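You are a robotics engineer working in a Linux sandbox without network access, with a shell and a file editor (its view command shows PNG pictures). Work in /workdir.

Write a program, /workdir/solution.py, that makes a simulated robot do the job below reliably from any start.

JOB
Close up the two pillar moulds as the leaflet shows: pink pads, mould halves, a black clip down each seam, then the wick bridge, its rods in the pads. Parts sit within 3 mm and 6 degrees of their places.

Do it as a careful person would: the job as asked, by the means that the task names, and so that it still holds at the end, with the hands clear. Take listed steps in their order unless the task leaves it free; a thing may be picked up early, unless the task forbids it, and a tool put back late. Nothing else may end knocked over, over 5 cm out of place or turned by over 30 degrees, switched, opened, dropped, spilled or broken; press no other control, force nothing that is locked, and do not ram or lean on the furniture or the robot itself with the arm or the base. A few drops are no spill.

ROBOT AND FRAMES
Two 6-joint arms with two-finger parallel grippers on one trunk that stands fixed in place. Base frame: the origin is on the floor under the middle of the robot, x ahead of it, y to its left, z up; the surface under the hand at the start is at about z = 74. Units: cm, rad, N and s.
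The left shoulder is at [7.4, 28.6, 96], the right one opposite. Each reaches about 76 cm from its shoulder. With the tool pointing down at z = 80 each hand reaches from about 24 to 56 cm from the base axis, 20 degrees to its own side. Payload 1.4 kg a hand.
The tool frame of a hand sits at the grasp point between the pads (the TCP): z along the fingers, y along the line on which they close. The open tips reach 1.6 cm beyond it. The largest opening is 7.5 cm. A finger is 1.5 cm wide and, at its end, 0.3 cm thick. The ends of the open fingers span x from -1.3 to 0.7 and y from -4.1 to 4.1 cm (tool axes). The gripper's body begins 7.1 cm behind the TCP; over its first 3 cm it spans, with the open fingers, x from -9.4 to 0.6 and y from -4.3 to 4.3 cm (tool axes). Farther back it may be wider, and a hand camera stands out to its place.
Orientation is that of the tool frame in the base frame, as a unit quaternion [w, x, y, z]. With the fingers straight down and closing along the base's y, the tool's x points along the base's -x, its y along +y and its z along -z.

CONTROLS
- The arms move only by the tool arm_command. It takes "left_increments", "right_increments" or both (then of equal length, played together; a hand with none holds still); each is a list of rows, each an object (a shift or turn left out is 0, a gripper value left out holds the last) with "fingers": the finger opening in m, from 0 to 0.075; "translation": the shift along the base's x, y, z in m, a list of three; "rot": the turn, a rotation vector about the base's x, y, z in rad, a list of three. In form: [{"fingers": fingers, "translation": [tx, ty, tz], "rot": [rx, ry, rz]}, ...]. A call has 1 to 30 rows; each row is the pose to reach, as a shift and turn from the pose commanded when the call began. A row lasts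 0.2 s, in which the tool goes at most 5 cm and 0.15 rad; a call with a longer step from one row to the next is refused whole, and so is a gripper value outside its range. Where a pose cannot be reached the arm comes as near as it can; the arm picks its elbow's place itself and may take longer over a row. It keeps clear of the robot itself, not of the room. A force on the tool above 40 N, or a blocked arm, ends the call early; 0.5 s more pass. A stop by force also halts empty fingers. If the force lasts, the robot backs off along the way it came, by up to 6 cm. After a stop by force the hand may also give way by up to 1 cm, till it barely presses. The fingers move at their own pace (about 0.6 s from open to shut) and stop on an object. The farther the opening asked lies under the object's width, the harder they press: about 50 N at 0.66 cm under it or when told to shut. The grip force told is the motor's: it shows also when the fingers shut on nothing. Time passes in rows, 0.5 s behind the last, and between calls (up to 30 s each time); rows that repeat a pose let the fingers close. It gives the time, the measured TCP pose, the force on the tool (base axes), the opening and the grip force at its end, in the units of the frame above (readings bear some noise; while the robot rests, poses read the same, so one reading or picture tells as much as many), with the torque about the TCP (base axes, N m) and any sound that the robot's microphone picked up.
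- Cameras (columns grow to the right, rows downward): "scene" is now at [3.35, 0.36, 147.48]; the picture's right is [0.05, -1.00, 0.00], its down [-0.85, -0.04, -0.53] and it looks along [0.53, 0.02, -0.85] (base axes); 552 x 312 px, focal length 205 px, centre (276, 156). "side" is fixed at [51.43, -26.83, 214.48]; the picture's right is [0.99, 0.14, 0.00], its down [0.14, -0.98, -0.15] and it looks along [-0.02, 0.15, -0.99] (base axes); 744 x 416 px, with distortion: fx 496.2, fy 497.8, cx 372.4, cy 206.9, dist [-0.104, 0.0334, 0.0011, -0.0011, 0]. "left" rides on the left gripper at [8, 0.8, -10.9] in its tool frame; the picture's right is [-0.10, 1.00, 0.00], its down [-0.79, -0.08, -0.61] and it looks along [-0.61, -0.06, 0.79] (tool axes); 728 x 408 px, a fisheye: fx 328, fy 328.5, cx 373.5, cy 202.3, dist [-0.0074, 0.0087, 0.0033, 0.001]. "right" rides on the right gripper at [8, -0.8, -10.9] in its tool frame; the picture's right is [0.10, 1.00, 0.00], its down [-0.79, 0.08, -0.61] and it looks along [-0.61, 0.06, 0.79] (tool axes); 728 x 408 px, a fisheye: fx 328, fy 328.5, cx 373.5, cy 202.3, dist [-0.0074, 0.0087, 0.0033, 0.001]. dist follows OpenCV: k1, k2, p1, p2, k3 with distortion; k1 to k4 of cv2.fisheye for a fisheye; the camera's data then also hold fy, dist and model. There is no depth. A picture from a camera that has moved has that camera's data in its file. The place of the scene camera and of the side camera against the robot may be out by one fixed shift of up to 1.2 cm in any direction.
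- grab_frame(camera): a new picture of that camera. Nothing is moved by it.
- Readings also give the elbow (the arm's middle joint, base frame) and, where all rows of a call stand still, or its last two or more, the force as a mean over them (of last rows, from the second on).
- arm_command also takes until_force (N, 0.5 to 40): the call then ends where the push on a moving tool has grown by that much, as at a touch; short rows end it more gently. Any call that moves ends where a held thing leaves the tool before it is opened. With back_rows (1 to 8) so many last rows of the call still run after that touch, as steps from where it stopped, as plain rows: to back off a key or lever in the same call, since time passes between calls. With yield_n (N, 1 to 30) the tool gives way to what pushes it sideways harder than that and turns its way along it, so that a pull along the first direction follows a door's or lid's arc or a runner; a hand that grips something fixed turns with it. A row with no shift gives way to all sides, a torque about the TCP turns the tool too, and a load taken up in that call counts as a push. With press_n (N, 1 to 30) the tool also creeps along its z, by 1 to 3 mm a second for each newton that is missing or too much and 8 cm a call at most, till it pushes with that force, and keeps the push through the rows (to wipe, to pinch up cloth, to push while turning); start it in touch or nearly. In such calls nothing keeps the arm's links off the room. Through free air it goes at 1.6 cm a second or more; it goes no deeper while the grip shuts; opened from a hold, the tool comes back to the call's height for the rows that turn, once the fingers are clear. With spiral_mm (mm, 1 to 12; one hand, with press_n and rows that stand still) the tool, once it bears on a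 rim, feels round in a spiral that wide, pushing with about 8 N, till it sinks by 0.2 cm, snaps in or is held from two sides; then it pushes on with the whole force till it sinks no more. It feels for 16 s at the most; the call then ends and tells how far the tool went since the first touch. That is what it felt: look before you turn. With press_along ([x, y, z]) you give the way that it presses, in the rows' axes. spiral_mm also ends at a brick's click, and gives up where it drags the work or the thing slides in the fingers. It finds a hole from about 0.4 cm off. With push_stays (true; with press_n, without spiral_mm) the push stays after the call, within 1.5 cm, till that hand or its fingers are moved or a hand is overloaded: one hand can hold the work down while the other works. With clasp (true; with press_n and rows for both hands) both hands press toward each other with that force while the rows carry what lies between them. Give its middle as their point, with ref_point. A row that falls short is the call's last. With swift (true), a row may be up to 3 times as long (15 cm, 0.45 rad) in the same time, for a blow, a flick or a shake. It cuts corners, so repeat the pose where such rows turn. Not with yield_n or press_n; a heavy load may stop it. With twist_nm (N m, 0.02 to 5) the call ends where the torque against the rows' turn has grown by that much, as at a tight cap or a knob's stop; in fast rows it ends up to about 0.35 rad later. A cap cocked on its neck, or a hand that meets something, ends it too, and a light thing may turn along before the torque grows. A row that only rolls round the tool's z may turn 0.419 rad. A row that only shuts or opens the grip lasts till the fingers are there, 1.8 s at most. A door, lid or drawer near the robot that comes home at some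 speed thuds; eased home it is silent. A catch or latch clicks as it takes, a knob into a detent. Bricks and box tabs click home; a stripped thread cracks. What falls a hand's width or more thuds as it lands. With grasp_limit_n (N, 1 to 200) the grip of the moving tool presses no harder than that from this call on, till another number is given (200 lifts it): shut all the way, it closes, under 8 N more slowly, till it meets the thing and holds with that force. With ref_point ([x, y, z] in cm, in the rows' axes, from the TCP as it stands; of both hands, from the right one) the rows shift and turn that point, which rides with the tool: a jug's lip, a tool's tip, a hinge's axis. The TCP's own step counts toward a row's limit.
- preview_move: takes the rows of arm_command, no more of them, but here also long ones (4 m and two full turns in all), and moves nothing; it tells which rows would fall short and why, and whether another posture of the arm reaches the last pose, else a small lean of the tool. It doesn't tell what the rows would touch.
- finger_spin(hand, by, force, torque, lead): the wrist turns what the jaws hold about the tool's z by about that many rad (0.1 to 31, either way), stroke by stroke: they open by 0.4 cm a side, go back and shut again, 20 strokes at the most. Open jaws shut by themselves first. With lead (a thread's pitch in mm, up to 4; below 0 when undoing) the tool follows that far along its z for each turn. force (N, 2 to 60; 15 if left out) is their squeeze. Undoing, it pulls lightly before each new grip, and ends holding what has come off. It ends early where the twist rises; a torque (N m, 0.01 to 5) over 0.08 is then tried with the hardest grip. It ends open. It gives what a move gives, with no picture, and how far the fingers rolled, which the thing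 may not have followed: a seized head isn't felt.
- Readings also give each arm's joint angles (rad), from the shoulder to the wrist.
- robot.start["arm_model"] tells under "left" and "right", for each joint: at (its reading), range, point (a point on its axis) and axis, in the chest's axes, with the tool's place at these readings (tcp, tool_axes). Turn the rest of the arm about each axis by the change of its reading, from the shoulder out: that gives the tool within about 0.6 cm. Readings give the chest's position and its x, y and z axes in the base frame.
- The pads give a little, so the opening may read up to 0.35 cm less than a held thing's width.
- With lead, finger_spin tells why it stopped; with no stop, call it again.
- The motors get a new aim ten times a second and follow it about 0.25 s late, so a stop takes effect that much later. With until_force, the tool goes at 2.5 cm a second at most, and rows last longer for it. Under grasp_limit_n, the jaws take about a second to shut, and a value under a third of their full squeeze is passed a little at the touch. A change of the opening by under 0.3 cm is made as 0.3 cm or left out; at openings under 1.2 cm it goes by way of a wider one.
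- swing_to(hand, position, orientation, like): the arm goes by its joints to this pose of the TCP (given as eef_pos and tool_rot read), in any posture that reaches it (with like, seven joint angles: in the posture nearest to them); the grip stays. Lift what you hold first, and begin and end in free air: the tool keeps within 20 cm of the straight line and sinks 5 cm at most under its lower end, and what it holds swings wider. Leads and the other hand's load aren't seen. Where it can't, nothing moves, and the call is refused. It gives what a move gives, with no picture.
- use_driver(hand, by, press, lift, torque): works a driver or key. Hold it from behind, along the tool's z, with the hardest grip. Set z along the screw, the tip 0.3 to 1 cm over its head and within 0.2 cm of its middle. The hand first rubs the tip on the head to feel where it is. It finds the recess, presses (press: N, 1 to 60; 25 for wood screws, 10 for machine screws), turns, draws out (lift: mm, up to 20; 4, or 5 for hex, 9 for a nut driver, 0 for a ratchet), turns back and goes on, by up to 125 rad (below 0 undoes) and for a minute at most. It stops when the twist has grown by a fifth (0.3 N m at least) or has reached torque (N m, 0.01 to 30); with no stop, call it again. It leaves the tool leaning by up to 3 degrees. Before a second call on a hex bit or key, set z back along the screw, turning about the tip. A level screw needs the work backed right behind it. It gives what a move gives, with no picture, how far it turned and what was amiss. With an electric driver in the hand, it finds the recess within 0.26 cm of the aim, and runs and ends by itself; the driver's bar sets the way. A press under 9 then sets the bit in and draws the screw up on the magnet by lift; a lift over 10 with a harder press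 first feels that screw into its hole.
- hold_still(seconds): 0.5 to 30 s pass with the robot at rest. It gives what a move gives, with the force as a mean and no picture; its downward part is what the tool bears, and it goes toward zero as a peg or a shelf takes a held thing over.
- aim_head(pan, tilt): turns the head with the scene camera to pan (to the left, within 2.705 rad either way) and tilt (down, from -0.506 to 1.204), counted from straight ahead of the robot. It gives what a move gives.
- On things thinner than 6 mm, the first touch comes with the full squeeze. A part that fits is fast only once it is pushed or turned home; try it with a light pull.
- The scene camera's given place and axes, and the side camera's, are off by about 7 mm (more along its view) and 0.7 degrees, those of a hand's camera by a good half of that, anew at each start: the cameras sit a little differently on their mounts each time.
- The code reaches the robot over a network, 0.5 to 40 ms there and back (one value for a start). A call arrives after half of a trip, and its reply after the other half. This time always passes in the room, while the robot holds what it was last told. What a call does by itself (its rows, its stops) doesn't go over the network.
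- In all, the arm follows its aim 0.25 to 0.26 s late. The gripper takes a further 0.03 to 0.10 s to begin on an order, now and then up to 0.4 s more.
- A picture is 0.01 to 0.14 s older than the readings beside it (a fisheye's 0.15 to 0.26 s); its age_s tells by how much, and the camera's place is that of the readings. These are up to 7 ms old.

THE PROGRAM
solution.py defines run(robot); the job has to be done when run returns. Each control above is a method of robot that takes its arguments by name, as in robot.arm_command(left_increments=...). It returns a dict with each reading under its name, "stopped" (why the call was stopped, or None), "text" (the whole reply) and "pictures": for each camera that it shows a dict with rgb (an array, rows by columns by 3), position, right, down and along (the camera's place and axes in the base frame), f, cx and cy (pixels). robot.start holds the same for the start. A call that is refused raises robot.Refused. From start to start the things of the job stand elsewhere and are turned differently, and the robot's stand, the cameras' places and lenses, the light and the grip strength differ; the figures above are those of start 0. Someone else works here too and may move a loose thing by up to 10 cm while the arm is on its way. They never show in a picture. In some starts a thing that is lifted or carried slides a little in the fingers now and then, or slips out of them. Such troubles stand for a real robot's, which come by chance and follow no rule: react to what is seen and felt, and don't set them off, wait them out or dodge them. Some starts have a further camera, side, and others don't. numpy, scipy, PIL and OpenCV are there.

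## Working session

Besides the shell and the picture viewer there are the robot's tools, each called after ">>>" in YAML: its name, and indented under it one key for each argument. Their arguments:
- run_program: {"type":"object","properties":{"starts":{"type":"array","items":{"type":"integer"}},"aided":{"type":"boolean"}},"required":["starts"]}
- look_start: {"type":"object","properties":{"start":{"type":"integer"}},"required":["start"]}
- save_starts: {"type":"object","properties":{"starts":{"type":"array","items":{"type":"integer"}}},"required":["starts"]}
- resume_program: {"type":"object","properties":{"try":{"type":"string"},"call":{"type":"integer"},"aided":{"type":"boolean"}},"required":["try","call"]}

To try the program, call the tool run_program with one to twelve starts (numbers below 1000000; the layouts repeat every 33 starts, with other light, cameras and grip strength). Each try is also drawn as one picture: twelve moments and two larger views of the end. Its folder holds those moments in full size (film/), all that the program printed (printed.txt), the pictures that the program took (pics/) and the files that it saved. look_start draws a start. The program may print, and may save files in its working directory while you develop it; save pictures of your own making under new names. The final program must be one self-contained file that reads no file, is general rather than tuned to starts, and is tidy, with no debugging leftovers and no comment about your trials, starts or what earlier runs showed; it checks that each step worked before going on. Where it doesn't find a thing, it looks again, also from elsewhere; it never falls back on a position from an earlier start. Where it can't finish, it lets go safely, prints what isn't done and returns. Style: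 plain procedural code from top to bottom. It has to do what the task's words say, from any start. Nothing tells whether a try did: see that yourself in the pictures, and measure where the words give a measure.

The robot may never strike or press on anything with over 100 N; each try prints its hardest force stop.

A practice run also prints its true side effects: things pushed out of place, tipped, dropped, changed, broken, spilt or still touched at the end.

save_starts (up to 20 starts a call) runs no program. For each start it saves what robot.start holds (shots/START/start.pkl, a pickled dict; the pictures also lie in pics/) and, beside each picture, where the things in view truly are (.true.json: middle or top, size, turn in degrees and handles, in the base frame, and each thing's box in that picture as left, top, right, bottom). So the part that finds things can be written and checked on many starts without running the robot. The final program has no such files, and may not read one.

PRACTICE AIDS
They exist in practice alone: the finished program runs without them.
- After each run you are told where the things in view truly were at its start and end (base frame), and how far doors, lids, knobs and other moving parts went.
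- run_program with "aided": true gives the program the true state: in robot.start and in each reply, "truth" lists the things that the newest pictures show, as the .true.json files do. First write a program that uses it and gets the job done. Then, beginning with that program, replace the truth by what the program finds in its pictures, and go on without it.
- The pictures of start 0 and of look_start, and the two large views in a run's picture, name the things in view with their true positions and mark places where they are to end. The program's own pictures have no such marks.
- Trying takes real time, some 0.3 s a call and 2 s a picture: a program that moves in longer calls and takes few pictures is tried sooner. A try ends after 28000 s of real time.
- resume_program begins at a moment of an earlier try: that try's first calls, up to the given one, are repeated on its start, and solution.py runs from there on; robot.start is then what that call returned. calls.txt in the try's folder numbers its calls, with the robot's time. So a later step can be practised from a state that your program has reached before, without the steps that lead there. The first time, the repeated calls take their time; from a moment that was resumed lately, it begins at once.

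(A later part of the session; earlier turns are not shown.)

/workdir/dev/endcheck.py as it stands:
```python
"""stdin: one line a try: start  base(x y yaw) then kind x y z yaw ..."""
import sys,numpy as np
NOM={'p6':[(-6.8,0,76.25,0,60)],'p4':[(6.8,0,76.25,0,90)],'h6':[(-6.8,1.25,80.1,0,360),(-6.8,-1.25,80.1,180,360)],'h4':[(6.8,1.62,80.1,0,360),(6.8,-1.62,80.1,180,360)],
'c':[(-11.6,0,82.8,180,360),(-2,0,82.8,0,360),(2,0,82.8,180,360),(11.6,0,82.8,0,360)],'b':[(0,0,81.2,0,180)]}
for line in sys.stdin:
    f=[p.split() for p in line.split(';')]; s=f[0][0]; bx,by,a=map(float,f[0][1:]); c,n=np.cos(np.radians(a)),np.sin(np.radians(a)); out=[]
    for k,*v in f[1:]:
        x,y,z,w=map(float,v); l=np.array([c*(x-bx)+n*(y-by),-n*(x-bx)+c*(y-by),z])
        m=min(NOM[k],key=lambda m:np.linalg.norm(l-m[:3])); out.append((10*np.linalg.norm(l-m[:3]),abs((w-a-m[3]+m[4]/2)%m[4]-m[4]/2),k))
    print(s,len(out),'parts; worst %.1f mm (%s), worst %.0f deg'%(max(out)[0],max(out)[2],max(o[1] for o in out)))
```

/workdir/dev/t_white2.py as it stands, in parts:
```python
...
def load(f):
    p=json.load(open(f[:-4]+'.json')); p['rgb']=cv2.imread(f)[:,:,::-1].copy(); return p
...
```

>>> run_program:
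  starts: [190,2010,191,192,193,194,195,196,197,198,200,232]

```text
start 190: the program ran to its end; ended at 787 s after 510 calls; force stops 0; side effects: none; picture: runs/037_start190/film.png
truly, at the start (base frame, cm): pillar mould base middle [57.1, 16.6, 75.2], turned -93.0 degrees; six-sided floor pad middle [43.3, 42.3, 75.2], turned 48.0 degrees; six-sided mould half middle [42.3, 21.7, 78.5], turned 179.0 degrees; six-sided mould half middle [52.1, 38.9, 78.5], turned 103.0 degrees; square floor pad middle [56.4, -25.2, 75.2], turned 20.0 degrees; square mould half middle [54.1, -14.8, 78.5], turned -79.0 degrees; square mould half middle [62.4, -6.4, 78.5], turned 92.0 degrees; seam clip middle [44.2, -18.4, 76.2], turned 155.0 degrees; seam clip middle [48.1, -4.3, 76.2], turned -53.0 degrees; seam clip middle [67.8, -1.7, 76.2], turned 124.0 degrees; seam clip middle [46.5, 2.1, 76.2], turned 97.0 degrees; wick bridge middle [54.5, 54.0, 79.7], turned 11.0 degrees; rod block middle [54.5, 53.9, 76.0], turned 11.0 degrees
truly, at the end (base frame, cm): pillar mould base middle [57.1, 16.6, 75.2], turned -93.0 degrees; six-sided floor pad middle [57.5, 23.4, 76.2], turned 27.0 degrees; six-sided mould half middle [58.8, 23.3, 80.1], turned -93.0 degrees; six-sided mould half middle [56.3, 23.4, 80.1], turned 87.0 degrees; square floor pad middle [56.7, 9.9, 76.2], turned 87.0 degrees; square mould half middle [55.1, 9.9, 80.1], turned 87.0 degrees; square mould half middle [58.3, 9.8, 80.1], turned -93.0 degrees; seam clip middle [56.5, 5.0, 82.8], turned -93.0 degrees; seam clip middle [57.0, 14.7, 82.8], turned 87.0 degrees; seam clip middle [57.7, 28.1, 82.8], turned 87.0 degrees; seam clip middle [57.2, 18.5, 82.8], turned -95.0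 degrees; wick bridge middle [57.1, 16.7, 81.2], turned -93.0 degrees; rod block middle [54.4, 53.7, 76.0], turned 11.0 degrees
Both moulds are closed up.

start 2010: the program ran to its end; ended at 555 s after 364 calls; force stops 0; side effects: none; picture: runs/037_start2010/film.png
truly, at the start (base frame, cm): pillar mould base middle [36.8, -5.2, 75.2], turned 91.0 degrees; six-sided floor pad middle [35.0, 21.2, 75.2], turned -165.0 degrees; six-sided mould half middle [49.1, -5.9, 78.5], turned -141.0 degrees; six-sided mould half middle [50.2, 12.1, 78.5], turned -134.0 degrees; square floor pad middle [24.4, 1.1, 75.2], turned 116.0 degrees; square mould half middle [32.0, -34.5, 78.5], turned 93.0 degrees; square mould half middle [54.7, -21.3, 78.5], turned -85.0 degrees; seam clip middle [22.1, -28.0, 76.2], turned 73.0 degrees; seam clip middle [34.2, -22.3, 76.2], turned 115.0 degrees; seam clip middle [23.3, -12.1, 76.2], turned 166.0 degrees; seam clip middle [41.6, -41.8, 76.2], turned 106.0 degrees; wick bridge middle [47.3, 31.2, 79.7], turned 6.0 degrees; rod block middle [47.3, 31.1, 76.0], turned 6.0 degrees
truly, at the end (base frame, cm): pillar mould base middle [36.8, -5.2, 75.2], turned 91.0 degrees; six-sided floor pad middle [36.9, -12.0, 76.2], turned 91.0 degrees; six-sided mould half middle [35.7, -12.1, 80.1], turned 91.0 degrees; six-sided mould half middle [38.2, -12.0, 80.1], turned -89.0 degrees; square floor pad middle [36.7, 1.6, 76.2], turned 91.0 degrees; square mould half middle [38.3, 1.6, 80.1], turned -89.0 degrees; square mould half middle [35.1, 1.5, 80.1], turned 91.0 degrees; seam clip middle [37.1, -16.8, 82.8], turned -88.0 degrees; seam clip middle [36.8, -3.3, 82.8], turned -89.0 degrees; seam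 clip middle [36.9, -7.2, 82.8], turned 91.0 degrees; seam clip middle [36.6, 6.3, 82.8], turned 91.0 degrees; wick bridge middle [36.8, -5.2, 81.2], turned -89.0 degrees; rod block middle [47.3, 31.1, 76.0], turned 6.0 degrees
Both moulds are closed up.

start 191: the program ran to its end; ended at 552 s after 358 calls; force stops 0; side effects: none; picture: runs/037_start191/film.png
truly, at the start (base frame, cm): pillar mould base middle [34.1, 4.2, 75.2], turned -81.0 degrees; six-sided floor pad middle [37.9, 26.6, 75.2], turned 83.0 degrees; six-sided mould half middle [52.2, -0.1, 78.5], turned 124.0 degrees; six-sided mould half middle [50.6, 20.4, 78.5], turned 45.0 degrees; square floor pad middle [59.8, -11.5, 75.2], turned -65.0 degrees; square mould half middle [39.2, -19.4, 78.5], turned -27.0 degrees; square mould half middle [41.3, -33.4, 78.5], turned 109.0 degrees; seam clip middle [27.3, -31.7, 76.2], turned -159.0 degrees; seam clip middle [49.9, -10.3, 76.2], turned -13.0 degrees; seam clip middle [48.7, -29.0, 76.2], turned -75.0 degrees; seam clip middle [30.2, -40.7, 76.2], turned -105.0 degrees; wick bridge middle [50.2, 38.1, 79.7], turned 31.0 degrees
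truly, at the end (base frame, cm): pillar mould base middle [34.1, 4.2, 75.2], turned -81.0 degrees; six-sided floor pad middle [33.1, 10.9, 76.2], turned 99.0 degrees; six-sided mould half middle [31.8, 10.7, 80.1], turned 99.0 degrees; six-sided mould half middle [34.3, 11.1, 80.1], turned -81.0 degrees; square floor pad middle [35.2, -2.6, 76.2], turned 9.0 degrees; square mould half middle [36.8, -2.3, 80.1], turned -81.0 degrees; square mould half middle [33.6, -2.8, 80.1], turned 99.0 degrees; seam clip middle [32.3, 15.6, 82.8], turned 99.0 degrees; seam clip middle [33.9, 6.1, 82.8], turned -81.0 degrees; seam clip middle [34.5, 2.2, 82.8], turned 99.0 degrees; seam clip middle [36.0, -7.3, 82.8], turned -81.0 degrees; wick bridge middle [34.1, 4.1, 81.2], turned -81.0 degrees; rod block middle [50.3, 38.0, 76.0], turned 31.0 degrees
Both moulds are closed up.

start 192: the program ran to its end; ended at 579 s after 399 calls; force stops 0; side effects: none; picture: runs/037_start192/film.png
truly, at the start (base frame, cm): pillar mould base middle [51.4, 4.5, 75.2], turned -144.0 degrees; six-sided floor pad middle [39.1, 48.8, 75.2], turned 26.0 degrees; six-sided mould half middle [52.2, 20.4, 78.5], turned 178.0 degrees; six-sided mould half middle [62.7, 30.4, 78.5], turned -39.0 degrees; square floor pad middle [31.5, -4.1, 75.2], turned 47.0 degrees; square mould half middle [51.0, -43.3, 78.5], turned 144.0 degrees; square mould half middle [32.8, -15.9, 78.5], turned -94.0 degrees; seam clip middle [37.9, -33.0, 76.2], turned -145.0 degrees; seam clip middle [47.8, -18.1, 76.2], turned -105.0 degrees; seam clip middle [31.8, -27.4, 76.2], turned -135.0 degrees; seam clip middle [57.6, -25.7, 76.2], turned 53.0 degrees; wick bridge middle [38.3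, 31.6, 79.7], turned -24.0 degrees; rod block middle [38.2, 31.5, 76.0], turned -24.0 degrees
truly, at the end (base frame, cm): pillar mould base middle [51.4, 4.5, 75.2], turned -144.0 degrees; six-sided floor pad middle [56.9, 8.5, 76.2], turned -24.0 degrees; six-sided mould half middle [57.6, 7.4, 80.1], turned -145.0 degrees; six-sided mould half middle [56.1, 9.5, 80.1], turned 35.0 degrees; square floor pad middle [45.8, 0.5, 76.2], turned -54.0 degrees; square mould half middle [44.9, 1.8, 80.1], turned 36.0 degrees; square mould half middle [46.9, -0.8, 80.1], turned -144.0 degrees; seam clip middle [42.0, -2.4, 82.8], turned -144.0 degrees; seam clip middle [52.9, 5.6, 82.8], turned -144.0 degrees; seam clip middle [60.8, 11.1, 82.8], turned 36.0 degrees; seam clip middle [49.8, 3.3, 82.8], turned 36.0 degrees; wick bridge middle [51.3, 4.4, 81.2], turned -144.0 degrees; rod block middle [38.2, 31.5, 76.0], turned -24.0 degrees
Both moulds are closed up.

start 193: the program ran to its end; ended at 588 s after 384 calls; force stops 0; side effects: none; picture: runs/037_start193/film.png
truly, at the start (base frame, cm): pillar mould base middle [36.3, 4.9, 75.2], turned -78.0 degrees; six-sided floor pad middle [32.8, 31.3, 75.2], turned 17.0 degrees; six-sided mould half middle [48.2, 32.5, 78.5], turned 148.0 degrees; six-sided mould half middle [50.0, 9.3, 78.5], turned 98.0 degrees; square floor pad middle [53.4, -19.7, 75.2], turned -72.0 degrees; square mould half middle [55.3, -2.4, 78.5], turned -173.0 degrees; square mould half middle [58.1, -29.3, 78.5], turned -43.0 degrees; seam clip middle [40.7, -35.8, 76.2], turned 127.0 degrees; seam clip middle [37.9, -15.4, 76.2], turned 1.0 degrees; seam clip middle [34.7, -25.1, 76.2], turned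 59.0 degrees; seam clip middle [46.6, -31.4, 76.2], turned 81.0 degrees; wick bridge middle [52.3, 43.7, 79.7], turned -6.0 degrees
truly, at the end (base frame, cm): pillar mould base middle [36.3, 4.9, 75.2], turned -78.0 degrees; six-sided floor pad middle [34.8, 11.5, 76.2], turned 42.0 degrees; six-sided mould half middle [33.6, 11.3, 80.1], turned 102.0 degrees; six-sided mould half middle [36.0, 11.8, 80.1], turned -78.0 degrees; square floor pad middle [37.7, -1.8, 76.2], turned -168.0 degrees; square mould half middle [39.3, -1.3, 80.1], turned -78.0 degrees; square mould half middle [36.1, -2.1, 80.1], turned 102.0 degrees; seam clip middle [33.9, 16.3, 82.8], turned 101.0 degrees; seam clip middle [35.7, 6.8, 82.8], turned -78.0 degrees; seam clip middle [36.7, 3.0, 82.8], turned 102.0 degrees; seam clip middle [38.7, -6.4, 82.8], turned -78.0 degrees; wick bridge middle [36.2, 4.9, 81.2], turned -77.0 degrees; rod block middle [52.2, 43.6, 76.0], turned -6.0 degrees
Both moulds are closed up.

start 194: the program ran to its end; ended at 551 s after 361 calls; force stops 0; side effects: none; picture: runs/037_start194/film.png
truly, at the start (base frame, cm): pillar mould base middle [34.5, 8.4, 75.2], turned 80.0 degrees; six-sided floor pad middle [27.7, 34.9, 75.2], turned -129.0 degrees; six-sided mould half middle [21.1, -2.7, 78.5], turned -112.0 degrees; six-sided mould half middle [53.2, 26.3, 78.5], turned -167.0 degrees; square floor pad middle [42.4, -42.1, 75.2], turned 46.0 degrees; square mould half middle [51.8, -10.7, 78.5], turned 156.0 degrees; square mould half middle [50.5, 7.0, 78.5], turned -102.0 degrees; seam clip middle [41.1, -17.6, 76.2], turned 92.0 degrees; seam clip middle [63.5, -20.3, 76.2], turned 125.0 degrees; seam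 clip middle [35.5, -32.0, 76.2], turned -163.0 degrees; seam clip middle [34.3, -27.1, 76.2], turned -145.0 degrees; wick bridge middle [46.3, 39.4, 79.7], turned -21.0 degrees; rod block middle [46.2, 39.3, 76.0], turned -21.0 degrees
truly, at the end (base frame, cm): pillar mould base middle [34.5, 8.4, 75.2], turned 80.0 degrees; six-sided floor pad middle [33.3, 1.7, 76.2], turned 20.0 degrees; six-sided mould half middle [32.1, 1.9, 80.1], turned 80.0 degrees; six-sided mould half middle [34.6, 1.5, 80.1], turned -100.0 degrees; square floor pad middle [35.6, 15.1, 76.2], turned -100.0 degrees; square mould half middle [37.2, 14.8, 80.1], turned -99.0 degrees; square mould half middle [34.0, 15.3, 80.1], turned 81.0 degrees; seam clip middle [34.3, 6.5, 82.8], turned 80.0 degrees; seam clip middle [36.4, 19.8, 82.8], turned 81.0 degrees; seam clip middle [32.6, -3.0, 82.8], turned -100.0 degrees; seam clip middle [34.9, 10.3, 82.8], turned -99.0 degrees; wick bridge middle [34.5, 8.4, 81.2], turned -100.0 degrees; rod block middle [46.2, 39.3, 76.0], turned -21.0 degrees
square pad: something has been moved
Both moulds are closed up.

start 195: the program ran to its end; ended at 571 s after 377 calls; force stops 0; side effects: none; picture: runs/037_start195/film.png
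truly, at the start (base frame, cm): pillar mould base middle [36.8, -5.2, 75.2], turned 91.0 degrees; six-sided floor pad middle [35.0, 21.2, 75.2], turned -165.0 degrees; six-sided mould half middle [49.1, -5.9, 78.5], turned -141.0 degrees; six-sided mould half middle [50.2, 12.1, 78.5], turned -134.0 degrees; square floor pad middle [24.4, 1.1, 75.2], turned 116.0 degrees; square mould half middle [32.0, -34.5, 78.5], turned 93.0 degrees; square mould half middle [54.7, -21.3, 78.5], turned -85.0 degrees; seam clip middle [22.1, -28.0, 76.2], turned 73.0 degrees; seam clip middle [34.2, -22.3, 76.2], turned 115.0 degrees; seam clip middle [23.3, -12.1, 76.2], turned 166.0 degrees; seam clip middle [41.6, -41.8, 76.2], turned 106.0 degrees; wick bridge middle [47.3, 31.2, 79.7], turned 6.0 degrees; rod block middle [47.3, 31.1, 76.0], turned 6.0 degrees
truly, at the end (base frame, cm): pillar mould base middle [36.8, -5.2, 75.2], turned 91.0 degrees; six-sided floor pad middle [36.9, -12.0, 76.2], turned 91.0 degrees; six-sided mould half middle [35.7, -12.0, 80.1], turned 90.0 degrees; six-sided mould half middle [38.2, -12.0, 80.1], turned -90.0 degrees; square floor pad middle [36.6, 1.6, 76.2], turned -179.0 degrees; square mould half middle [38.3, 1.7, 80.1], turned -89.0 degrees; square mould half middle [35.1, 1.6, 80.1], turned 91.0 degrees; seam clip middle [36.9, -16.8, 82.8], turned -90.0 degrees; seam clip middle [36.9, -3.1, 82.8], turned -88.0 degrees; seam clip middle [36.8, -7.1, 82.8], turned 90.0 degrees; seam clip middle [36.5, 6.5, 82.8], turned 93.0 degrees; wick bridge middle [36.7, -5.2, 81.2], turned -89.0 degrees; rod block middle [47.3, 31.1, 76.0], turned 6.0 degrees
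Both moulds are closed up.

start 196: the program ran to its end; ended at 625 s after 421 calls; force stops 0; side effects: none; picture: runs/037_start196/film.png
truly, at the start (base frame, cm): pillar mould base middle [48.7, -0.9, 75.2], turned 16.0 degrees; six-sided floor pad middle [37.1, 13.7, 75.2], turned 82.0 degrees; six-sided mould half middle [48.0, 17.5, 78.5], turned 83.0 degrees; six-sided mould half middle [61.2, 17.3, 78.5], turned -69.0 degrees; square floor pad middle [59.1, -34.9, 75.2], turned -175.0 degrees; square mould half middle [49.1, -41.3, 78.5], turned 11.0 degrees; square mould half middle [59.4, -19.0, 78.5], turned 102.0 degrees; seam clip middle [39.5, -22.9, 76.2], turned 18.0 degrees; seam clip middle [36.6, -55.7, 76.2], turned -3.0 degrees; seam clip middle [46.3, -13.2, 76.2], turned 36.0 degrees; seam clip middle [48.5, -53.4, 76.2], turned -8.0 degrees; wick bridge middle [52.3, 29.5, 79.7], turned -19.0 degrees; rod block middle [52.2, 29.4, 76.0], turned -19.0 degrees
truly, at the end (base frame, cm): pillar mould base middle [48.7, -0.9, 75.2], turned 16.0 degrees; six-sided mould half middle [41.8, -1.6, 80.1], turned 17.0 degrees; six-sided mould half middle [42.5, -4.0, 80.1], turned -163.0 degrees; square floor pad middle [55.2, 1.1, 76.2], turned -74.0 degrees; square mould half middle [55.7, -0.5, 80.1], turned -164.0 degrees; square mould half middle [54.8, 2.6, 80.1], turned 16.0 degrees; seam clip middle [50.7, -0.3, 82.8], turned -164.0 degrees; seam clip middle [59.9, 2.4, 82.8], turned 16.0 degrees; seam clip middle [46.8, -1.3, 82.8], turned 17.0 degrees; seam clip middle [37.6, -4.2, 82.8], turned -164.0 degrees; wick bridge middle [48.6, -0.9, 81.2], turned 16.0 degrees; rod block middle [52.2, 29.4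, 76.0], turned -19.0 degrees
Both moulds are closed up.

start 197: the program ran to its end; ended at 698 s after 452 calls; force stops 0; side effects: none; picture: runs/037_start197/film.png
truly, at the start (base frame, cm): pillar mould base middle [52.2, 7.6, 75.2], turned 94.0 degrees; six-sided floor pad middle [33.6, 6.4, 75.2], turned -77.0 degrees; six-sided mould half middle [34.5, 27.1, 78.5], turned 51.0 degrees; six-sided mould half middle [50.1, 30.8, 78.5], turned 72.0 degrees; square floor pad middle [66.1, 5.2, 75.2], turned 14.0 degrees; square mould half middle [53.9, -30.7, 78.5], turned -30.0 degrees; square mould half middle [61.0, -13.1, 78.5], turned 159.0 degrees; seam clip middle [52.8, -20.8, 76.2], turned -82.0 degrees; seam clip middle [41.5, -18.1, 76.2], turned -45.0 degrees; seam clip middle [34.5, -21.8, 76.2], turned 1.0 degrees; seam clip middle [32.9, -13.1, 76.2], turned 141.0 degrees; wick bridge middle [51.5, 40.7, 79.7], turned -2.0 degrees
truly, at the end (base frame, cm): pillar mould base middle [52.2, 7.6, 75.2], turned 94.0 degrees; six-sided floor pad middle [52.6, 0.8, 76.2], turned -26.0 degrees; six-sided mould half middle [53.9, 0.8, 80.1], turned -86.0 degrees; six-sided mould half middle [51.4, 0.7, 80.1], turned 94.0 degrees; square floor pad middle [51.7, 14.4, 76.2], turned 94.0 degrees; square mould half middle [53.4, 14.4, 80.1], turned -86.0 degrees; square mould half middle [50.1, 14.3, 80.1], turned 94.0 degrees; seam clip middle [52.1, 9.5, 82.8], turned -86.0 degrees; seam clip middle [52.3, 5.5, 82.8], turned 94.0 degrees; seam clip middle [53.0, -4.1, 82.8], turned -87.0 degrees; seam clip middle [51.4, 19.2, 82.8], turned 94.0 degrees; wick bridge middle [52.2, 7.6, 81.2], turned -86.0 degrees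; rod block middle [51.4, 40.6, 76.0], turned -2.0 degrees
six-sided pad: something has been moved
Both moulds are closed up.

start 198: the program ran to its end; ended at 534 s after 354 calls; force stops 0; side effects: none; picture: runs/037_start198/film.png
truly, at the start (base frame, cm): pillar mould base middle [34.8, -3.9, 75.2], turned -94.0 degrees; six-sided floor pad middle [50.8, -1.4, 75.2], turned -18.0 degrees; six-sided mould half middle [51.0, 13.5, 78.5], turned -123.0 degrees; six-sided mould half middle [70.0, 23.0, 78.5], turned -162.0 degrees; square floor pad middle [48.0, -43.8, 75.2], turned -21.0 degrees; square mould half middle [50.9, -11.7, 78.5], turned -39.0 degrees; square mould half middle [51.3, -21.0, 78.5], turned 156.0 degrees; seam clip middle [35.2, -27.4, 76.2], turned 19.0 degrees; seam clip middle [37.1, -31.6, 76.2], turned 72.0 degrees; seam clip middle [53.5, -27.4, 76.2], turned 117.0 degrees; seam clip middle [62.4, -33.7, 76.2], turned 99.0 degrees; wick bridge middle [47.2, 30.7, 79.7], turned -20.0 degrees; rod block middle [47.1, 30.6, 76.0], turned -20.0 degrees
truly, at the end (base frame, cm): pillar mould base middle [34.8, -3.9, 75.2], turned -94.0 degrees; six-sided floor pad middle [35.2, 2.8, 76.2], turned 26.0 degrees; six-sided mould half middle [36.5, 2.7, 80.1], turned -94.0 degrees; six-sided mould half middle [34.0, 2.9, 80.1], turned 86.0 degrees; square floor pad middle [34.3, -10.7, 76.2], turned 86.0 degrees; square mould half middle [36.0, -10.8, 80.1], turned -94.0 degrees; square mould half middle [32.7, -10.6, 80.1], turned 86.0 degrees; seam clip middle [34.7, -5.9, 82.8], turned 86.0 degrees; seam clip middle [34.9, -2.0, 82.8], turned -94.0 degrees; seam clip middle [35.7, 7.6, 82.8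], turned 85.0 degrees; seam clip middle [34.1, -15.5, 82.8], turned -94.0 degrees; wick bridge middle [34.8, -3.9, 81.2], turned -94.0 degrees; rod block middle [47.1, 30.6, 76.0], turned -20.0 degrees
Both moulds are closed up.

start 200: the program ran to its end; ended at 553 s after 357 calls; force stops 0; side effects: none; picture: runs/037_start200/film.png
truly, at the start (base frame, cm): pillar mould base middle [40.4, -0.3, 75.2], turned 22.0 degrees; six-sided floor pad middle [34.2, 18.9, 75.2], turned 99.0 degrees; six-sided mould half middle [49.3, 18.8, 78.5], turned -23.0 degrees; six-sided mould half middle [59.8, 22.3, 78.5], turned -60.0 degrees; square floor pad middle [41.1, -29.1, 75.2], turned -9.0 degrees; square mould half middle [52.1, -16.5, 78.5], turned 5.0 degrees; square mould half middle [40.6, -16.6, 78.5], turned 168.0 degrees; seam clip middle [34.5, -23.3, 76.2], turned 40.0 degrees; seam clip middle [53.3, -28.1, 76.2], turned 85.0 degrees; seam clip middle [48.8, -23.3, 76.2], turned 178.0 degrees; seam clip middle [27.8, -23.4, 76.2], turned -34.0 degrees; wick bridge middle [43.1, 36.3, 79.7], turned 0.0 degrees; rod block middle [43.1, 36.1, 76.0], turned 0.0 degrees; leaflet middle [75.8, 3.0, 87.3], turned -86.0 degrees
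truly, at the end (base frame, cm): pillar mould base middle [40.4, -0.3, 75.2], turned 22.0 degrees; six-sided floor pad middle [34.0, -2.8, 76.2], turned -158.0 degrees; six-sided mould half middle [33.6, -1.6, 80.1], turned 22.0 degrees; six-sided mould half middle [34.5, -4.0, 80.1], turned -158.0 degrees; square floor pad middle [46.6, 2.3, 76.2], turned 22.0 degrees; square mould half middle [47.3, 0.8, 80.1], turned -158.0 degrees; square mould half middle [46.1, 3.8, 80.1], turned 22.0 degrees; seam clip middle [38.5, -1.0, 82.8], turned 22.0 degrees; seam clip middle [51.2, 4.0, 82.8], turned 22.0 degrees; seam clip middle [42.3, 0.5, 82.8], turned -158.0 degrees; seam clip middle [29.6, -4.6, 82.8], turned -158.0 degrees; wick bridge middle [40.4, -0.3, 81.2], turned -158.0 degrees; rod block middle [43.0, 36.1, 76.0], turned 0.0 degrees
Both moulds are closed up.

start 232: the program ran to its end; ended at 971 s after 601 calls; force stops 0; side effects: none; picture: runs/037_start232/film.png
truly, at the start (base frame, cm): pillar mould base middle [54.4, -20.5, 75.2], turned -135.0 degrees; six-sided floor pad middle [72.2, -5.3, 75.2], turned 3.0 degrees; six-sided mould half middle [56.7, 0.7, 78.5], turned 95.0 degrees; six-sided mould half middle [76.5, -14.1, 78.5], turned -110.0 degrees; square floor pad middle [34.0, -35.5, 75.2], turned 150.0 degrees; square mould half middle [62.5, -34.4, 78.5], turned -113.0 degrees; square mould half middle [45.2, -12.2, 78.5], turned 5.0 degrees; seam clip middle [29.0, -55.5, 76.2], turned -39.0 degrees; seam clip middle [36.7, -29.5, 76.2], turned 37.0 degrees; seam clip middle [51.8, -55.9, 76.2], turned 33.0 degrees; seam clip middle [43.1, -35.0, 76.2], turned 17.0 degrees; wick bridge middle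 [75.2, 11.9, 79.7], turned -37.0 degrees
truly, at the end (base frame, cm): pillar mould base middle [54.4, -20.5, 75.2], turned -135.0 degrees; six-sided floor pad middle [59.3, -15.7, 76.2], turned 45.0 degrees; six-sided mould half middle [60.1, -16.6, 80.1], turned -135.0 degrees; six-sided mould half middle [58.4, -14.8, 80.1], turned 45.0 degrees; square floor pad middle [49.7, -25.3, 76.2], turned 45.0 degrees; square mould half middle [48.5, -24.2, 80.1], turned -135.0 degrees; square mould half middle [50.8, -26.5, 80.1], turned -135.0 degrees; seam clip middle [46.4, -28.8, 82.8], turned -135.0 degrees; seam clip middle [55.8, -19.0, 82.8], turned -135.0 degrees; seam clip middle [53.2, -22.0, 82.8], turned 45.0 degrees; seam clip middle [62.6, -12.2, 82.8], turned 45.0 degrees; wick bridge middle [54.4, -20.5, 81.2], turned -135.0 degrees
front square half: stopped in row 22 (right hand): the held thing left the tool; the commanded pose is now the measured one
front square half: the part slipped out of the fingers
six-sided mould's outer clip: the hand meets something
Both moulds are closed up.
```

```bash
cd /workdir/dev; cat src/2_shapes.py | sed -n 1,175p; grep -n "alike" src/*.py | cut -c1-170
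```

```text
# ---------------------------------------------------------------- shapes of the parts

TEAL, ORANGE, PINK, WOOD, DARK, UNMODELLED, BACKGROUND = range(7)
PLATE_TOP, LEDGE, RIM_TOP = 1.0, 1.6, 2.4
PAD_HEIGHT, HALF_HEIGHT, CLIP_HEIGHT, CLIP_CAP, ROD_LENGTH = 2.5, 9.0, 4.4, 0.4, 9.0
WALL, FLANGE_END, CLIP_OUT = 0.3, 4.7, 4.8
SOCKET_X = {6: -6.8, 4: 6.8}     # the moulds go by their number of sides
APOTHEM = {6: 2.2, 4: 2.0}
MOULD_COLOUR = {6: TEAL, 4: ORANGE}
BLOCK_TOP, BRIDGE_IN_BLOCK = 4.0, 0.6
# Sections of a finger from its root to its tip: z, back x, front x, thickness.
FINGER = np.array([[-7.1, -7.0, 0.9, 2.35], [-5.28, -5.7, 0.88, 2.15], [-1.2, -2.6, 0.65, 0.72],
                   [0.0, -1.6, 0.72, 0.46], [1.6, -0.25, 0.69, 0.16]])


def half_ring(sides, apothem, gap=0.0):
    """Corners of the y > gap half of a regular polygon, from +x round to -x."""
    angles = np.arange(sides // 2 + 1) * 2 * np.pi / sides
    corners = apothem / np.cos(np.pi / sides) * np.c_[np.cos(angles), np.sin(angles)]
    corners[0] += (corners[1] - corners[0]) * gap / corners[1, 1]
    corners[-1] = corners[0] * [-1, 1]
    return corners


def swept(rails, ends=True):
    """Quads between neighbouring rails, each rail being a flat line and its height."""
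    grid = np.array([np.c_[line, np.full(len(line), z)] for line, z in rails])
    quads = [[a[i], a[i + 1], b[i + 1], b[i]]
             for a, b in zip(grid, np.roll(grid, -1, 0)) for i in range(grid.shape[1] - 1)]
    return np.array(quads + ([grid[:, 0], grid[::-1, -1]] if ends else []))


def wall(outer, inner, bottom, top, ends=True):
    return swept([(outer, bottom), (outer, top), (inner, top), (inner, bottom)], ends)


def box(x0, x1, y0, y1, z0, z1):
    return wall([[x1, y0], [x1, y1]], [[x0, y0], [x0, y1]], z0, z1)


def with_twin(quads):
    return np.r_[quads, quads * [-1, -1, 1]]


def face_normals(quads):
    return unit(np.cross(quads[:, 2] - quads[:, 0], quads[:, 3] - quads[:, 1]))


def edge_marks(quads, colours):
    """Points along the sharp edges of a shape, with the direction and number of each one's edge."""
    normals, edges, marks = face_normals(quads), {}, [np.zeros((0, 7))]
    for face in np.flatnonzero(colours != UNMODELLED):
        corners = [tuple(corner) for corner in np.round(quads[face], 3)]
        for ends in zip(corners, corners[1:] + corners[:1]):
            edges.setdefault(tuple(sorted(ends)), []).append(face)
    for number, (ends, faces) in enumerate(edges.items()):
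        start, end = np.array(ends)
        length = np.linalg.norm(end - start)
        if length > 0.35 and (len(faces) == 1 or normals[faces[0]] @ normals[faces[1]] < 0.9):
            count, along = max(1, int((length - 0.2) / 0.25)), (end - start) / length
            offsets = 0.1 + (length - 0.2) * (np.arange(count) + 0.5) / count
            marks.append(np.c_[start + offsets[:, None] * along, np.tile(np.r_[along, number], (count, 1))])
    return np.concatenate(marks)


def surface_points(quads, spacing):
    """Points spread over the faces of a shape, for keeping clear of it."""
    points = []
    for a, b, c, d in quads:
        u = np.linspace(0, 1, 2 + int(np.linalg.norm(b - a) / spacing))[:, None, None]
        v = np.linspace(0, 1, 2 + int(np.linalg.norm(d - a) / spacing))[None, :, None]
        points.append(((a + (b - a) * u) * (1 - v) + (d + (c - d) * u) * v).reshape(-1, 3))
    points = np.concatenate(points)
    return points[np.unique(np.round(points / 0.25), axis=0, return_index=True)[1]]


def make_shape(*pieces):
    """A shape from pairs of quads and their colour."""
    quads = np.concatenate([piece for piece, _ in pieces])
    colours = np.concatenate([np.full(len(piece), colour) for piece, colour in pieces])
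    corners = np.unique(np.round(quads.reshape(-1, 3), 3), axis=0)
    low, high, bulk = corners.min(0), corners.max(0), quads[colours != UNMODELLED].reshape(-1, 3)
    return {"quads": quads, "colours": colours, "normals": face_normals(quads), "corners": corners, "bulk": bulk,
            "marks": edge_marks(quads, colours), "middle": (low + high) / 2, "half size": (high - low) / 2,
            "radius": np.linalg.norm(corners - (low + high) / 2, axis=1).max()}


def base_shape():
    pieces = [(box(-13.5, 13.5, -5.5, 5.5, 0, PLATE_TOP), DARK)]
    for sides, inner in APOTHEM.items():
        ledge = wall(half_ring(sides, inner + 0.98), half_ring(sides, inner + 0.05), PLATE_TOP, LEDGE, False)
        rim = wall(half_ring(sides, inner + 0.97, 0.41), half_ring(sides, inner + 0.4, 0.41), LEDGE, RIM_TOP)
        pieces += [(with_twin(ledge) + X * SOCKET_X[sides], DARK),
                   (with_twin(rim) + X * SOCKET_X[sides], MOULD_COLOUR[sides])]
    return make_shape(*pieces)


def pad_shape(sides):
    size = APOTHEM[sides] - 0.05
    section = [(size, 0), (size, PAD_HEIGHT - 0.2), (size - 0.15, PAD_HEIGHT), (0.63, PAD_HEIGHT), (0.02, 0)]
    return make_shape((with_twin(swept([(half_ring(sides, r), z) for r, z in section], False)), PINK))


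def half_shape(sides):
    bead = np.array([[FLANGE_END, 0.48], [FLANGE_END - 0.39, 0.48], [FLANGE_END - 0.4, WALL - 0.02]])
    seam = bead * [1, 0]
    outer = np.r_[bead, half_ring(sides, APOTHEM[sides] + WALL - 0.02, WALL - 0.02), bead[::-1] * [-1, 1]]
    inner = np.r_[seam, half_ring(sides, APOTHEM[sides]), seam[::-1] * [-1, 1]]
    return make_shape((wall(outer, inner, 0, HALF_HEIGHT), MOULD_COLOUR[sides]))


def clip_shape():
    """A channel that is open towards -x and closed at the top."""
    outer = [[-1, -0.94], [1, -0.94], [1, 0.94], [-1, 0.94]]
    inner = [[-1, -0.4], [0, -0.4], [0, 0.4], [-1, 0.4]]
    cap = box(-1, 0, -0.4, 0.4, CLIP_HEIGHT - CLIP_CAP, CLIP_HEIGHT)
    return make_shape((wall(outer, inner, 0, CLIP_HEIGHT), DARK), (cap, DARK))


def bridge_pieces(lift):
    bar = box(-12.4, 12.4, -0.79, 0.79, ROD_LENGTH, ROD_LENGTH + 1.3)
    rods = with_twin(box(6.65, 6.95, -0.15, 0.15, 0, ROD_LENGTH))
    return (bar + Z * lift, WOOD), (rods + Z * lift, UNMODELLED)


@functools.lru_cache(maxsize=None)
def gripper_shape(opening):
    rails = [([[back, 0], [front, 0], [front, thick], [back, thick], [back, 0]], z)
             for z, back, front, thick in FINGER]
    sides = swept(rails, False)[:-4] + Y * opening / 2
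    root, blade = sides[:4], np.r_[sides[4:], sides[None, -4:, 3]]
    reach = opening / 2 + 2.6
    return make_shape((blade, DARK), (blade[:, ::-1] * [1, -1, 1], DARK),
                      (root, UNMODELLED), (root[:, ::-1] * [1, -1, 1], UNMODELLED),
                      (box(-9.4, 1.0, -reach, reach, -8.0, -6.6), UNMODELLED),
                      (box(-9.4, 0.8, -4.7, 4.7, -20.0, -7.5), UNMODELLED))


BLOCK = (box(-8.8, 8.8, -2.8, 2.8, 0, BLOCK_TOP), WOOD)
SHAPES = {"base": base_shape(), "pad6": pad_shape(6), "pad4": pad_shape(4),
          "half6": half_shape(6), "half4": half_shape(4), "clip": clip_shape(),
          "unread clip": make_shape((box(-0.97, 0.97, -0.97, 0.97, 0, CLIP_HEIGHT), DARK)),
          "clip on a seam": make_shape((box(-1, 1, -0.94, 0.94, 0, CLIP_HEIGHT), DARK)),     # its slot is all shadow
          "bridge": make_shape(*bridge_pieces(0)), "block": make_shape(BLOCK),
          "loaded block": make_shape(BLOCK, *bridge_pieces(BRIDGE_IN_BLOCK)),
          "robot stand": make_shape((box(-8, STAND_FRONT, -45, 45, 81, 85.3), UNMODELLED))}
CLOUDS = {kind: surface_points(shape["quads"], 3.0) + X if kind == "robot stand" else surface_points(shape["quads"], 0.9)
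          for kind, shape in SHAPES.items()}
# The ways a thing can rest, upright first, each with the turn in degrees after which it looks the same.
STANCES = {kind: [(pose(turn=X * roll * DEG) @ pose(turn=Z * spin * DEG), period) for roll, spin, period in ways]
           for kinds, ways in {
               ("base",): [(0, 0, 360)],
               ("block", "loaded block"): [(0, 0, 180)],
               ("pad6",): [(0, 0, 60), (180, 0, 60), (90, 0, 360)],
               ("pad4",): [(0, 0, 90), (180, 0, 90), (90, 45, 360)],
               ("half6",): [(0, 0, 360), (90, 0, 180), (-90, 0, 180)],
               ("half4",): [(0, 0, 360), (90, 0, 180), (-90, 30.3, 360)],
               ("clip", "unread clip"): [(0, 0, 90), (180, 0, 90), (90, 0, 180)],
               ("bridge",): [(0, 0, 180), (86, 0, 360), (180, 0, 180)]}.items() for kind in kinds}
src/8_plan.py:281:def alike_seats(kind, seat):
src/9_job.py:410:    for seat in alike_seats(*SEATS[name]):
src/9_job.py:546:    seats = alike_seats(*SEATS[own])
src/9_job.py:565:        put_down(hand, easiest_place(hand, np.array(alike_seats("bridge", in_block())), 0))
```

```bash
cd /workdir/dev; ls ../runs/037_start232/pics/*.png | xargs -n1 basename | sort -n | grep -n scene | tr '\n' ' '
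```

```text
3:000_scene.png 5:005_scene.png 28:074_scene.png 109:290_scene.png 
```

```bash
cd /workdir/dev; sed -n 278,292p src/8_plan.py; python - <<'E'
import glob,cv2,numpy as np,os
f=sorted((x for x in glob.glob(f'/workdir/runs/037_start232/pics/*.png')),key=lambda f:int(os.path.basename(f).split('_')[0]))
im=[]
for x in f[104:112]+f[112:142:3]:
    a=cv2.imread(x); a=a if 'scene' in x else a[::-1,::-1]
    a=cv2.resize(a,(485,272),interpolation=cv2.INTER_AREA); cv2.putText(a,os.path.basename(x),(5,20),0,0.6,(0,255,255),2); im.append(a)
cv2.imwrite('/workdir/v/a.png',np.vstack([np.hstack(im[k:k+3]) for k in range(0,18,3)]))
E
python - <<'E'
import json
t=json.load(open('/workdir/shots/190/pics/000_scene.true.json'))
t=t if isinstance(t,list) else t.get('things',t)
for x in t:
    if 'half' in x['name']: print(x)
E
```

```text
    "wick bridge": ("bridge", pose(Z * (MOULD_TOP - ROD_LENGTH)))}


def alike_seats(kind, seat):
    """The seat in all the turns in which the part is the same."""
    count = {"pad6": 6, "pad4": 4, "bridge": 2}.get(kind, 1)
    return [seat @ pose(turn=Z * 2 * np.pi * turn / count) for turn in range(count)]
{'name': 'six-sided mould half', 'centre': [42.3, 21.7, 78.5], 'size': [9.4, 2.5, 9.0], 'yaw': 179.0, 'tilt': 0, 'foot_top_z': [74.0, 83.0], 'box': [215, 185, 230, 219]}
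{'name': 'six-sided mould half', 'centre': [52.1, 38.9, 78.5], 'size': [9.4, 2.5, 9.0], 'yaw': 103.0, 'tilt': 0, 'foot_top_z': [74.0, 83.0], 'box': [181, 174, 200, 189]}
{'name': 'square mould half', 'centre': [54.1, -14.8, 78.5], 'size': [9.4, 3.2, 9.0], 'yaw': -79.0, 'tilt': 0, 'foot_top_z': [74.0, 83.0], 'box': [307, 170, 333, 190]}
{'name': 'square mould half', 'centre': [62.4, -6.4, 78.5], 'size': [9.4, 3.2, 9.0], 'yaw': 92.0, 'tilt': 0, 'foot_top_z': [74.0, 83.0], 'box': [286, 154, 309, 172]}
```

View /workdir/v/a.png

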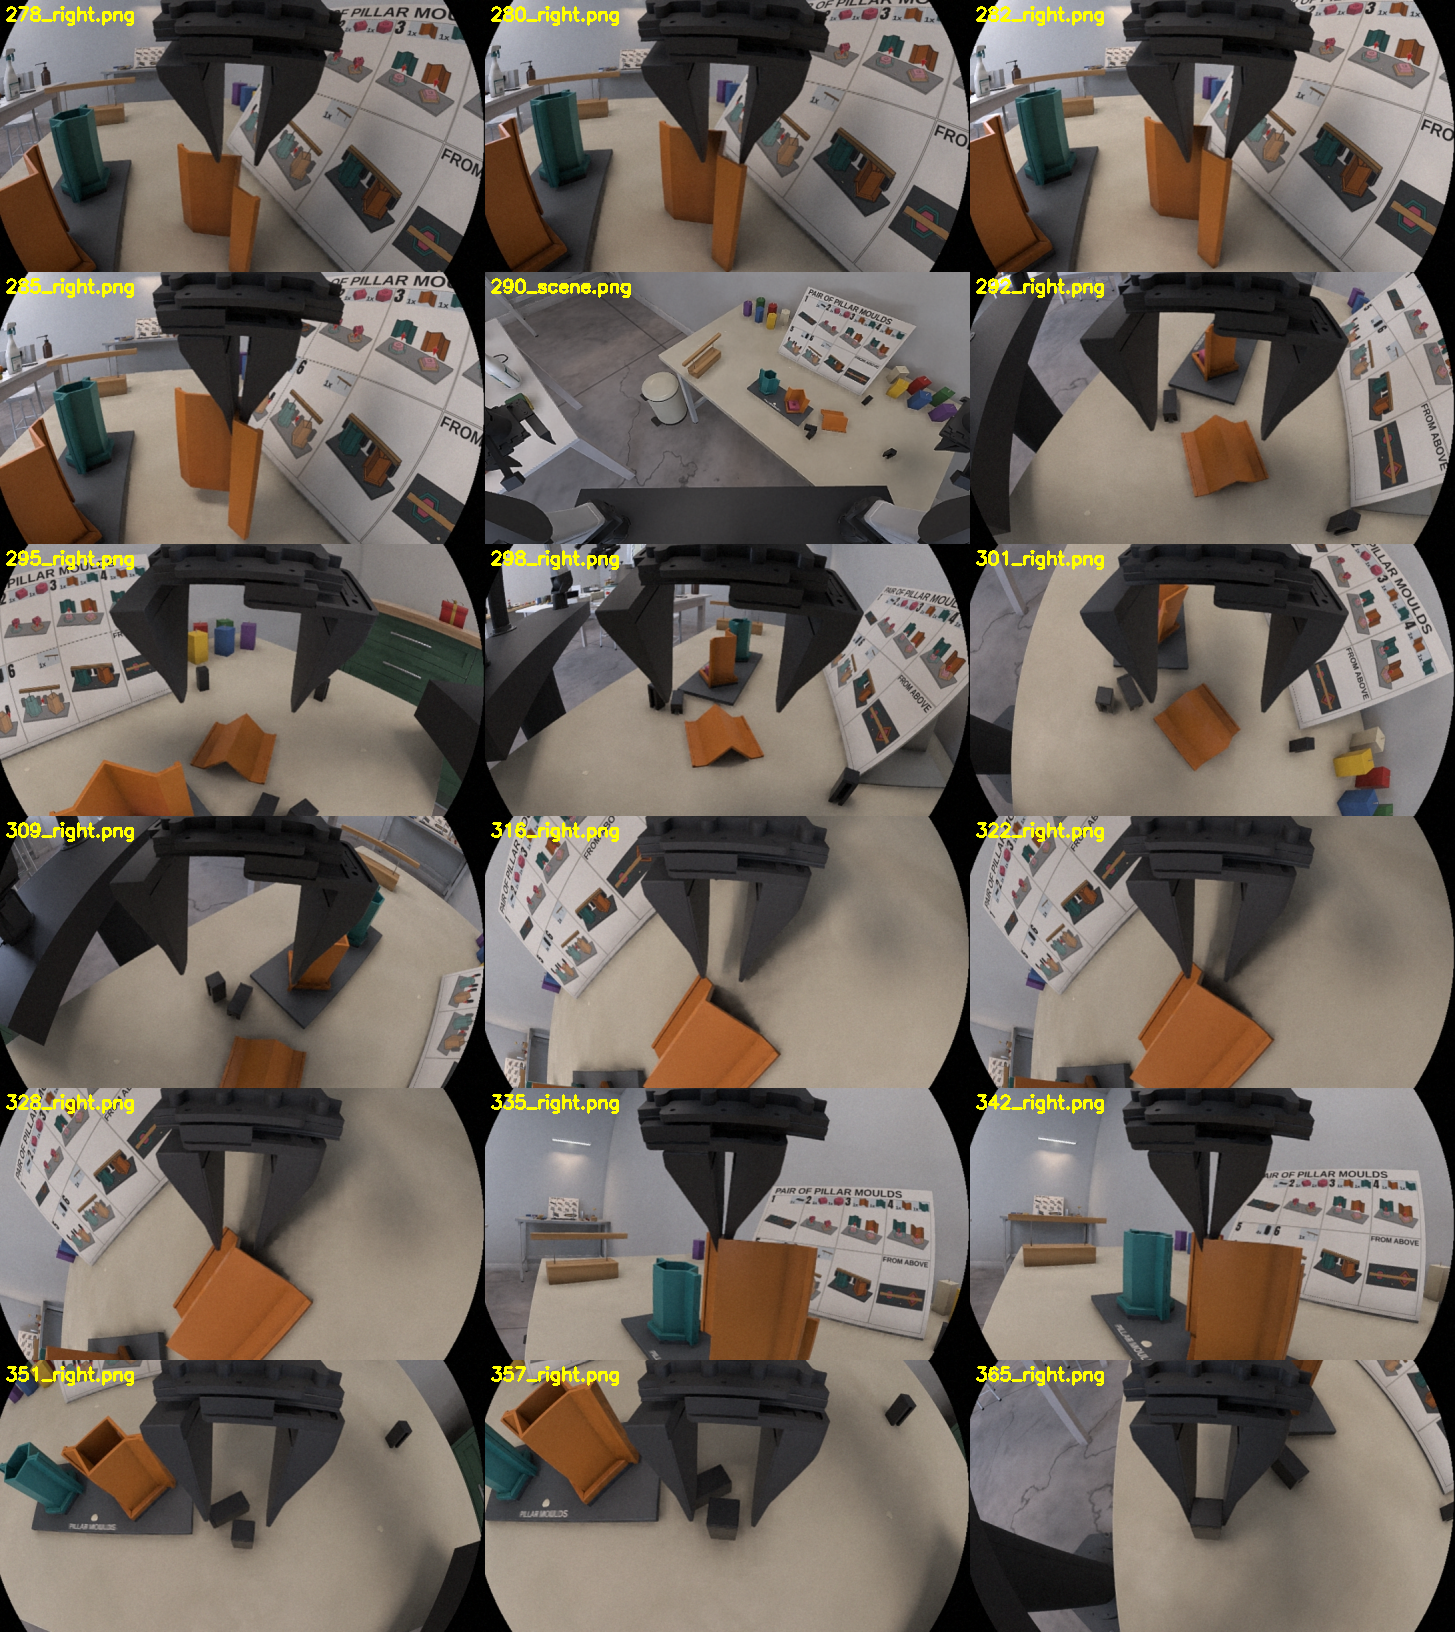

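```bash
cd /workdir/dev; python - <<'E'
import glob,cv2,numpy as np,os
P='/workdir/runs/037_start232/pics/'
im=[]
for n,cx,cy,r in (('292',382,275,80),('301',340,272,80),('298',382,285,80),('328',360,305,102),('282',320,285,122),('357',120,125,120)):
    a=cv2.imread(P+n+'_right.png')[::-1,::-1][cy-r:cy+r,cx-r:cx+r]
    a=cv2.resize((255*(a/255.)**0.75).astype(np.uint8),(480,480),interpolation=cv2.INTER_CUBIC); cv2.putText(a,n,(5,20),0,0.6,(0,255,255),2); im.append(a)
f=sorted((x for x in glob.glob(f'/workdir/runs/037_start196/pics/*.png') if '/000_' not in x),key=lambda f:int(os.path.basename(f).split('_')[0]))
sm=[]
for i in range(30,62,4):
    a=cv2.resize(cv2.imread(f[i]),(360,202),interpolation=cv2.INTER_AREA); cv2.putText(a,f'196 {i}',(5,20),0,0.6,(0,255,255),2); sm.append(a)
cv2.imwrite('/workdir/v/a.png',np.vstack([np.hstack(im[:3]),np.hstack(im[3:]),np.hstack(sm[:4]),np.hstack(sm[4:])]))
E
cat > end037.txt <<'E'
190 57.1 16.6 -93;p6 57.5 23.4 76.2 27;h6 58.8 23.3 80.1 -93;h6 56.3 23.4 80.1 87;p4 56.7 9.9 76.2 87;h4 55.1 9.9 80.1 87;h4 58.3 9.8 80.1 -93;c 56.5 5.0 82.8 -93;c 57.0 14.7 82.8 87;c 57.7 28.1 82.8 87;c 57.2 18.5 82.8 -95;b 57.1 16.7 81.2 -93
2010 36.8 -5.2 91;p6 36.9 -12.0 76.2 91;h6 35.7 -12.1 80.1 91;h6 38.2 -12.0 80.1 -89;p4 36.7 1.6 76.2 91;h4 38.3 1.6 80.1 -89;h4 35.1 1.5 80.1 91;c 37.1 -16.8 82.8 -88;c 36.8 -3.3 82.8 -89;c 36.9 -7.2 82.8 91;c 36.6 6.3 82.8 91;b 36.8 -5.2 81.2 -89
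191 34.1 4.2 -81;p6 33.1 10.9 76.2 99;h6 31.8 10.7 80.1 99;h6 34.3 11.1 80.1 -81;p4 35.2 -2.6 76.2 9;h4 36.8 -2.3 80.1 -81;h4 33.6 -2.8 80.1 99;c 32.3 15.6 82.8 99;c 33.9 6.1 82.8 -81;c 34.5 2.2 82.8 99;c 36.0 -7.3 82.8 -81;b 34.1 4.1 81.2 -81
192 51.4 4.5 -144;p6 56.9 8.5 76.2 -24;h6 57.6 7.4 80.1 -145;h6 56.1 9.5 80.1 35;p4 45.8 0.5 76.2 -54;h4 44.9 1.8 80.1 36;h4 46.9 -0.8 80.1 -144;c 42.0 -2.4 82.8 -144;c 52.9 5.6 82.8 -144;c 60.8 11.1 82.8 36;c 49.8 3.3 82.8 36;b 51.3 4.4 81.2 -144
193 36.3 4.9 -78;p6 34.8 11.5 76.2 42;h6 33.6 11.3 80.1 102;h6 36.0 11.8 80.1 -78;p4 37.7 -1.8 76.2 -168;h4 39.3 -1.3 80.1 -78;h4 36.1 -2.1 80.1 102;c 33.9 16.3 82.8 101;c 35.7 6.8 82.8 -78;c 36.7 3.0 82.8 102;c 38.7 -6.4 82.8 -78;b 36.2 4.9 81.2 -77
194 34.5 8.4 80;p6 33.3 1.7 76.2 20;h6 32.1 1.9 80.1 80;h6 34.6 1.5 80.1 -100;p4 35.6 15.1 76.2 -100;h4 37.2 14.8 80.1 -99;h4 34.0 15.3 80.1 81;c 34.3 6.5 82.8 80;c 36.4 19.8 82.8 81;c 32.6 -3.0 82.8 -100;c 34.9 10.3 82.8 -99;b 34.5 8.4 81.2 -100
195 36.8 -5.2 91;p6 36.9 -12.0 76.2 91;h6 35.7 -12.0 80.1 90;h6 38.2 -12.0 80.1 -90;p4 36.6 1.6 76.2 -179;h4 38.3 1.7 80.1 -89;h4 35.1 1.6 80.1 91;c 36.9 -16.8 82.8 -90;c 36.9 -3.1 82.8 -88;c 36.8 -7.1 82.8 90;c 36.5 6.5 82.8 93;b 36.7 -5.2 81.2 -89
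196 48.7 -0.9 16;h6 41.8 -1.6 80.1 17;h6 42.5 -4.0 80.1 -163;p4 55.2 1.1 76.2 -74;h4 55.7 -0.5 80.1 -164;h4 54.8 2.6 80.1 16;c 50.7 -0.3 82.8 -164;c 59.9 2.4 82.8 16;c 46.8 -1.3 82.8 17;c 37.6 -4.2 82.8 -164;b 48.6 -0.9 81.2 16
197 52.2 7.6 94;p6 52.6 0.8 76.2 -26;h6 53.9 0.8 80.1 -86;h6 51.4 0.7 80.1 94;p4 51.7 14.4 76.2 94;h4 53.4 14.4 80.1 -86;h4 50.1 14.3 80.1 94;c 52.1 9.5 82.8 -86;c 52.3 5.5 82.8 94;c 53.0 -4.1 82.8 -87;c 51.4 19.2 82.8 94;b 52.2 7.6 81.2 -86
198 34.8 -3.9 -94;p6 35.2 2.8 76.2 26;h6 36.5 2.7 80.1 -94;h6 34.0 2.9 80.1 86;p4 34.3 -10.7 76.2 86;h4 36.0 -10.8 80.1 -94;h4 32.7 -10.6 80.1 86;c 34.7 -5.9 82.8 86;c 34.9 -2.0 82.8 -94;c 35.7 7.6 82.8 85;c 34.1 -15.5 82.8 -94;b 34.8 -3.9 81.2 -94
200 40.4 -0.3 22;p6 34.0 -2.8 76.2 -158;h6 33.6 -1.6 80.1 22;h6 34.5 -4.0 80.1 -158;p4 46.6 2.3 76.2 22;h4 47.3 0.8 80.1 -158;h4 46.1 3.8 80.1 22;c 38.5 -1.0 82.8 22;c 51.2 4.0 82.8 22;c 42.3 0.5 82.8 -158;c 29.6 -4.6 82.8 -158;b 40.4 -0.3 81.2 -158
232 54.4 -20.5 -135;p6 59.3 -15.7 76.2 45;h6 60.1 -16.6 80.1 -135;h6 58.4 -14.8 80.1 45;p4 49.7 -25.3 76.2 45;h4 48.5 -24.2 80.1 -135;h4 50.8 -26.5 80.1 -135;c 46.4 -28.8 82.8 -135;c 55.8 -19.0 82.8 -135;c 53.2 -22.0 82.8 45;c 62.6 -12.2 82.8 45;b 54.4 -20.5 81.2 -135
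E
python endcheck.py < end037.txt; cmp ../solution.py final_v12.py && echo unchanged
```

```text
190 11 parts; worst 1.1 mm (p4), worst 2 deg
2010 11 parts; worst 1.1 mm (c), worst 1 deg
191 11 parts; worst 1.4 mm (c), worst 0 deg
192 11 parts; worst 2.2 mm (c), worst 1 deg
193 11 parts; worst 1.9 mm (c), worst 1 deg
194 11 parts; worst 1.6 mm (c), worst 1 deg
195 11 parts; worst 1.7 mm (c), worst 2 deg
196 10 parts; worst 1.5 mm (c), worst 1 deg
197 11 parts; worst 1.3 mm (c), worst 1 deg
198 11 parts; worst 1.2 mm (p6), worst 1 deg
200 11 parts; worst 1.3 mm (p4), worst 0 deg
232 11 parts; worst 2.3 mm (c), worst 180 deg
unchanged
```

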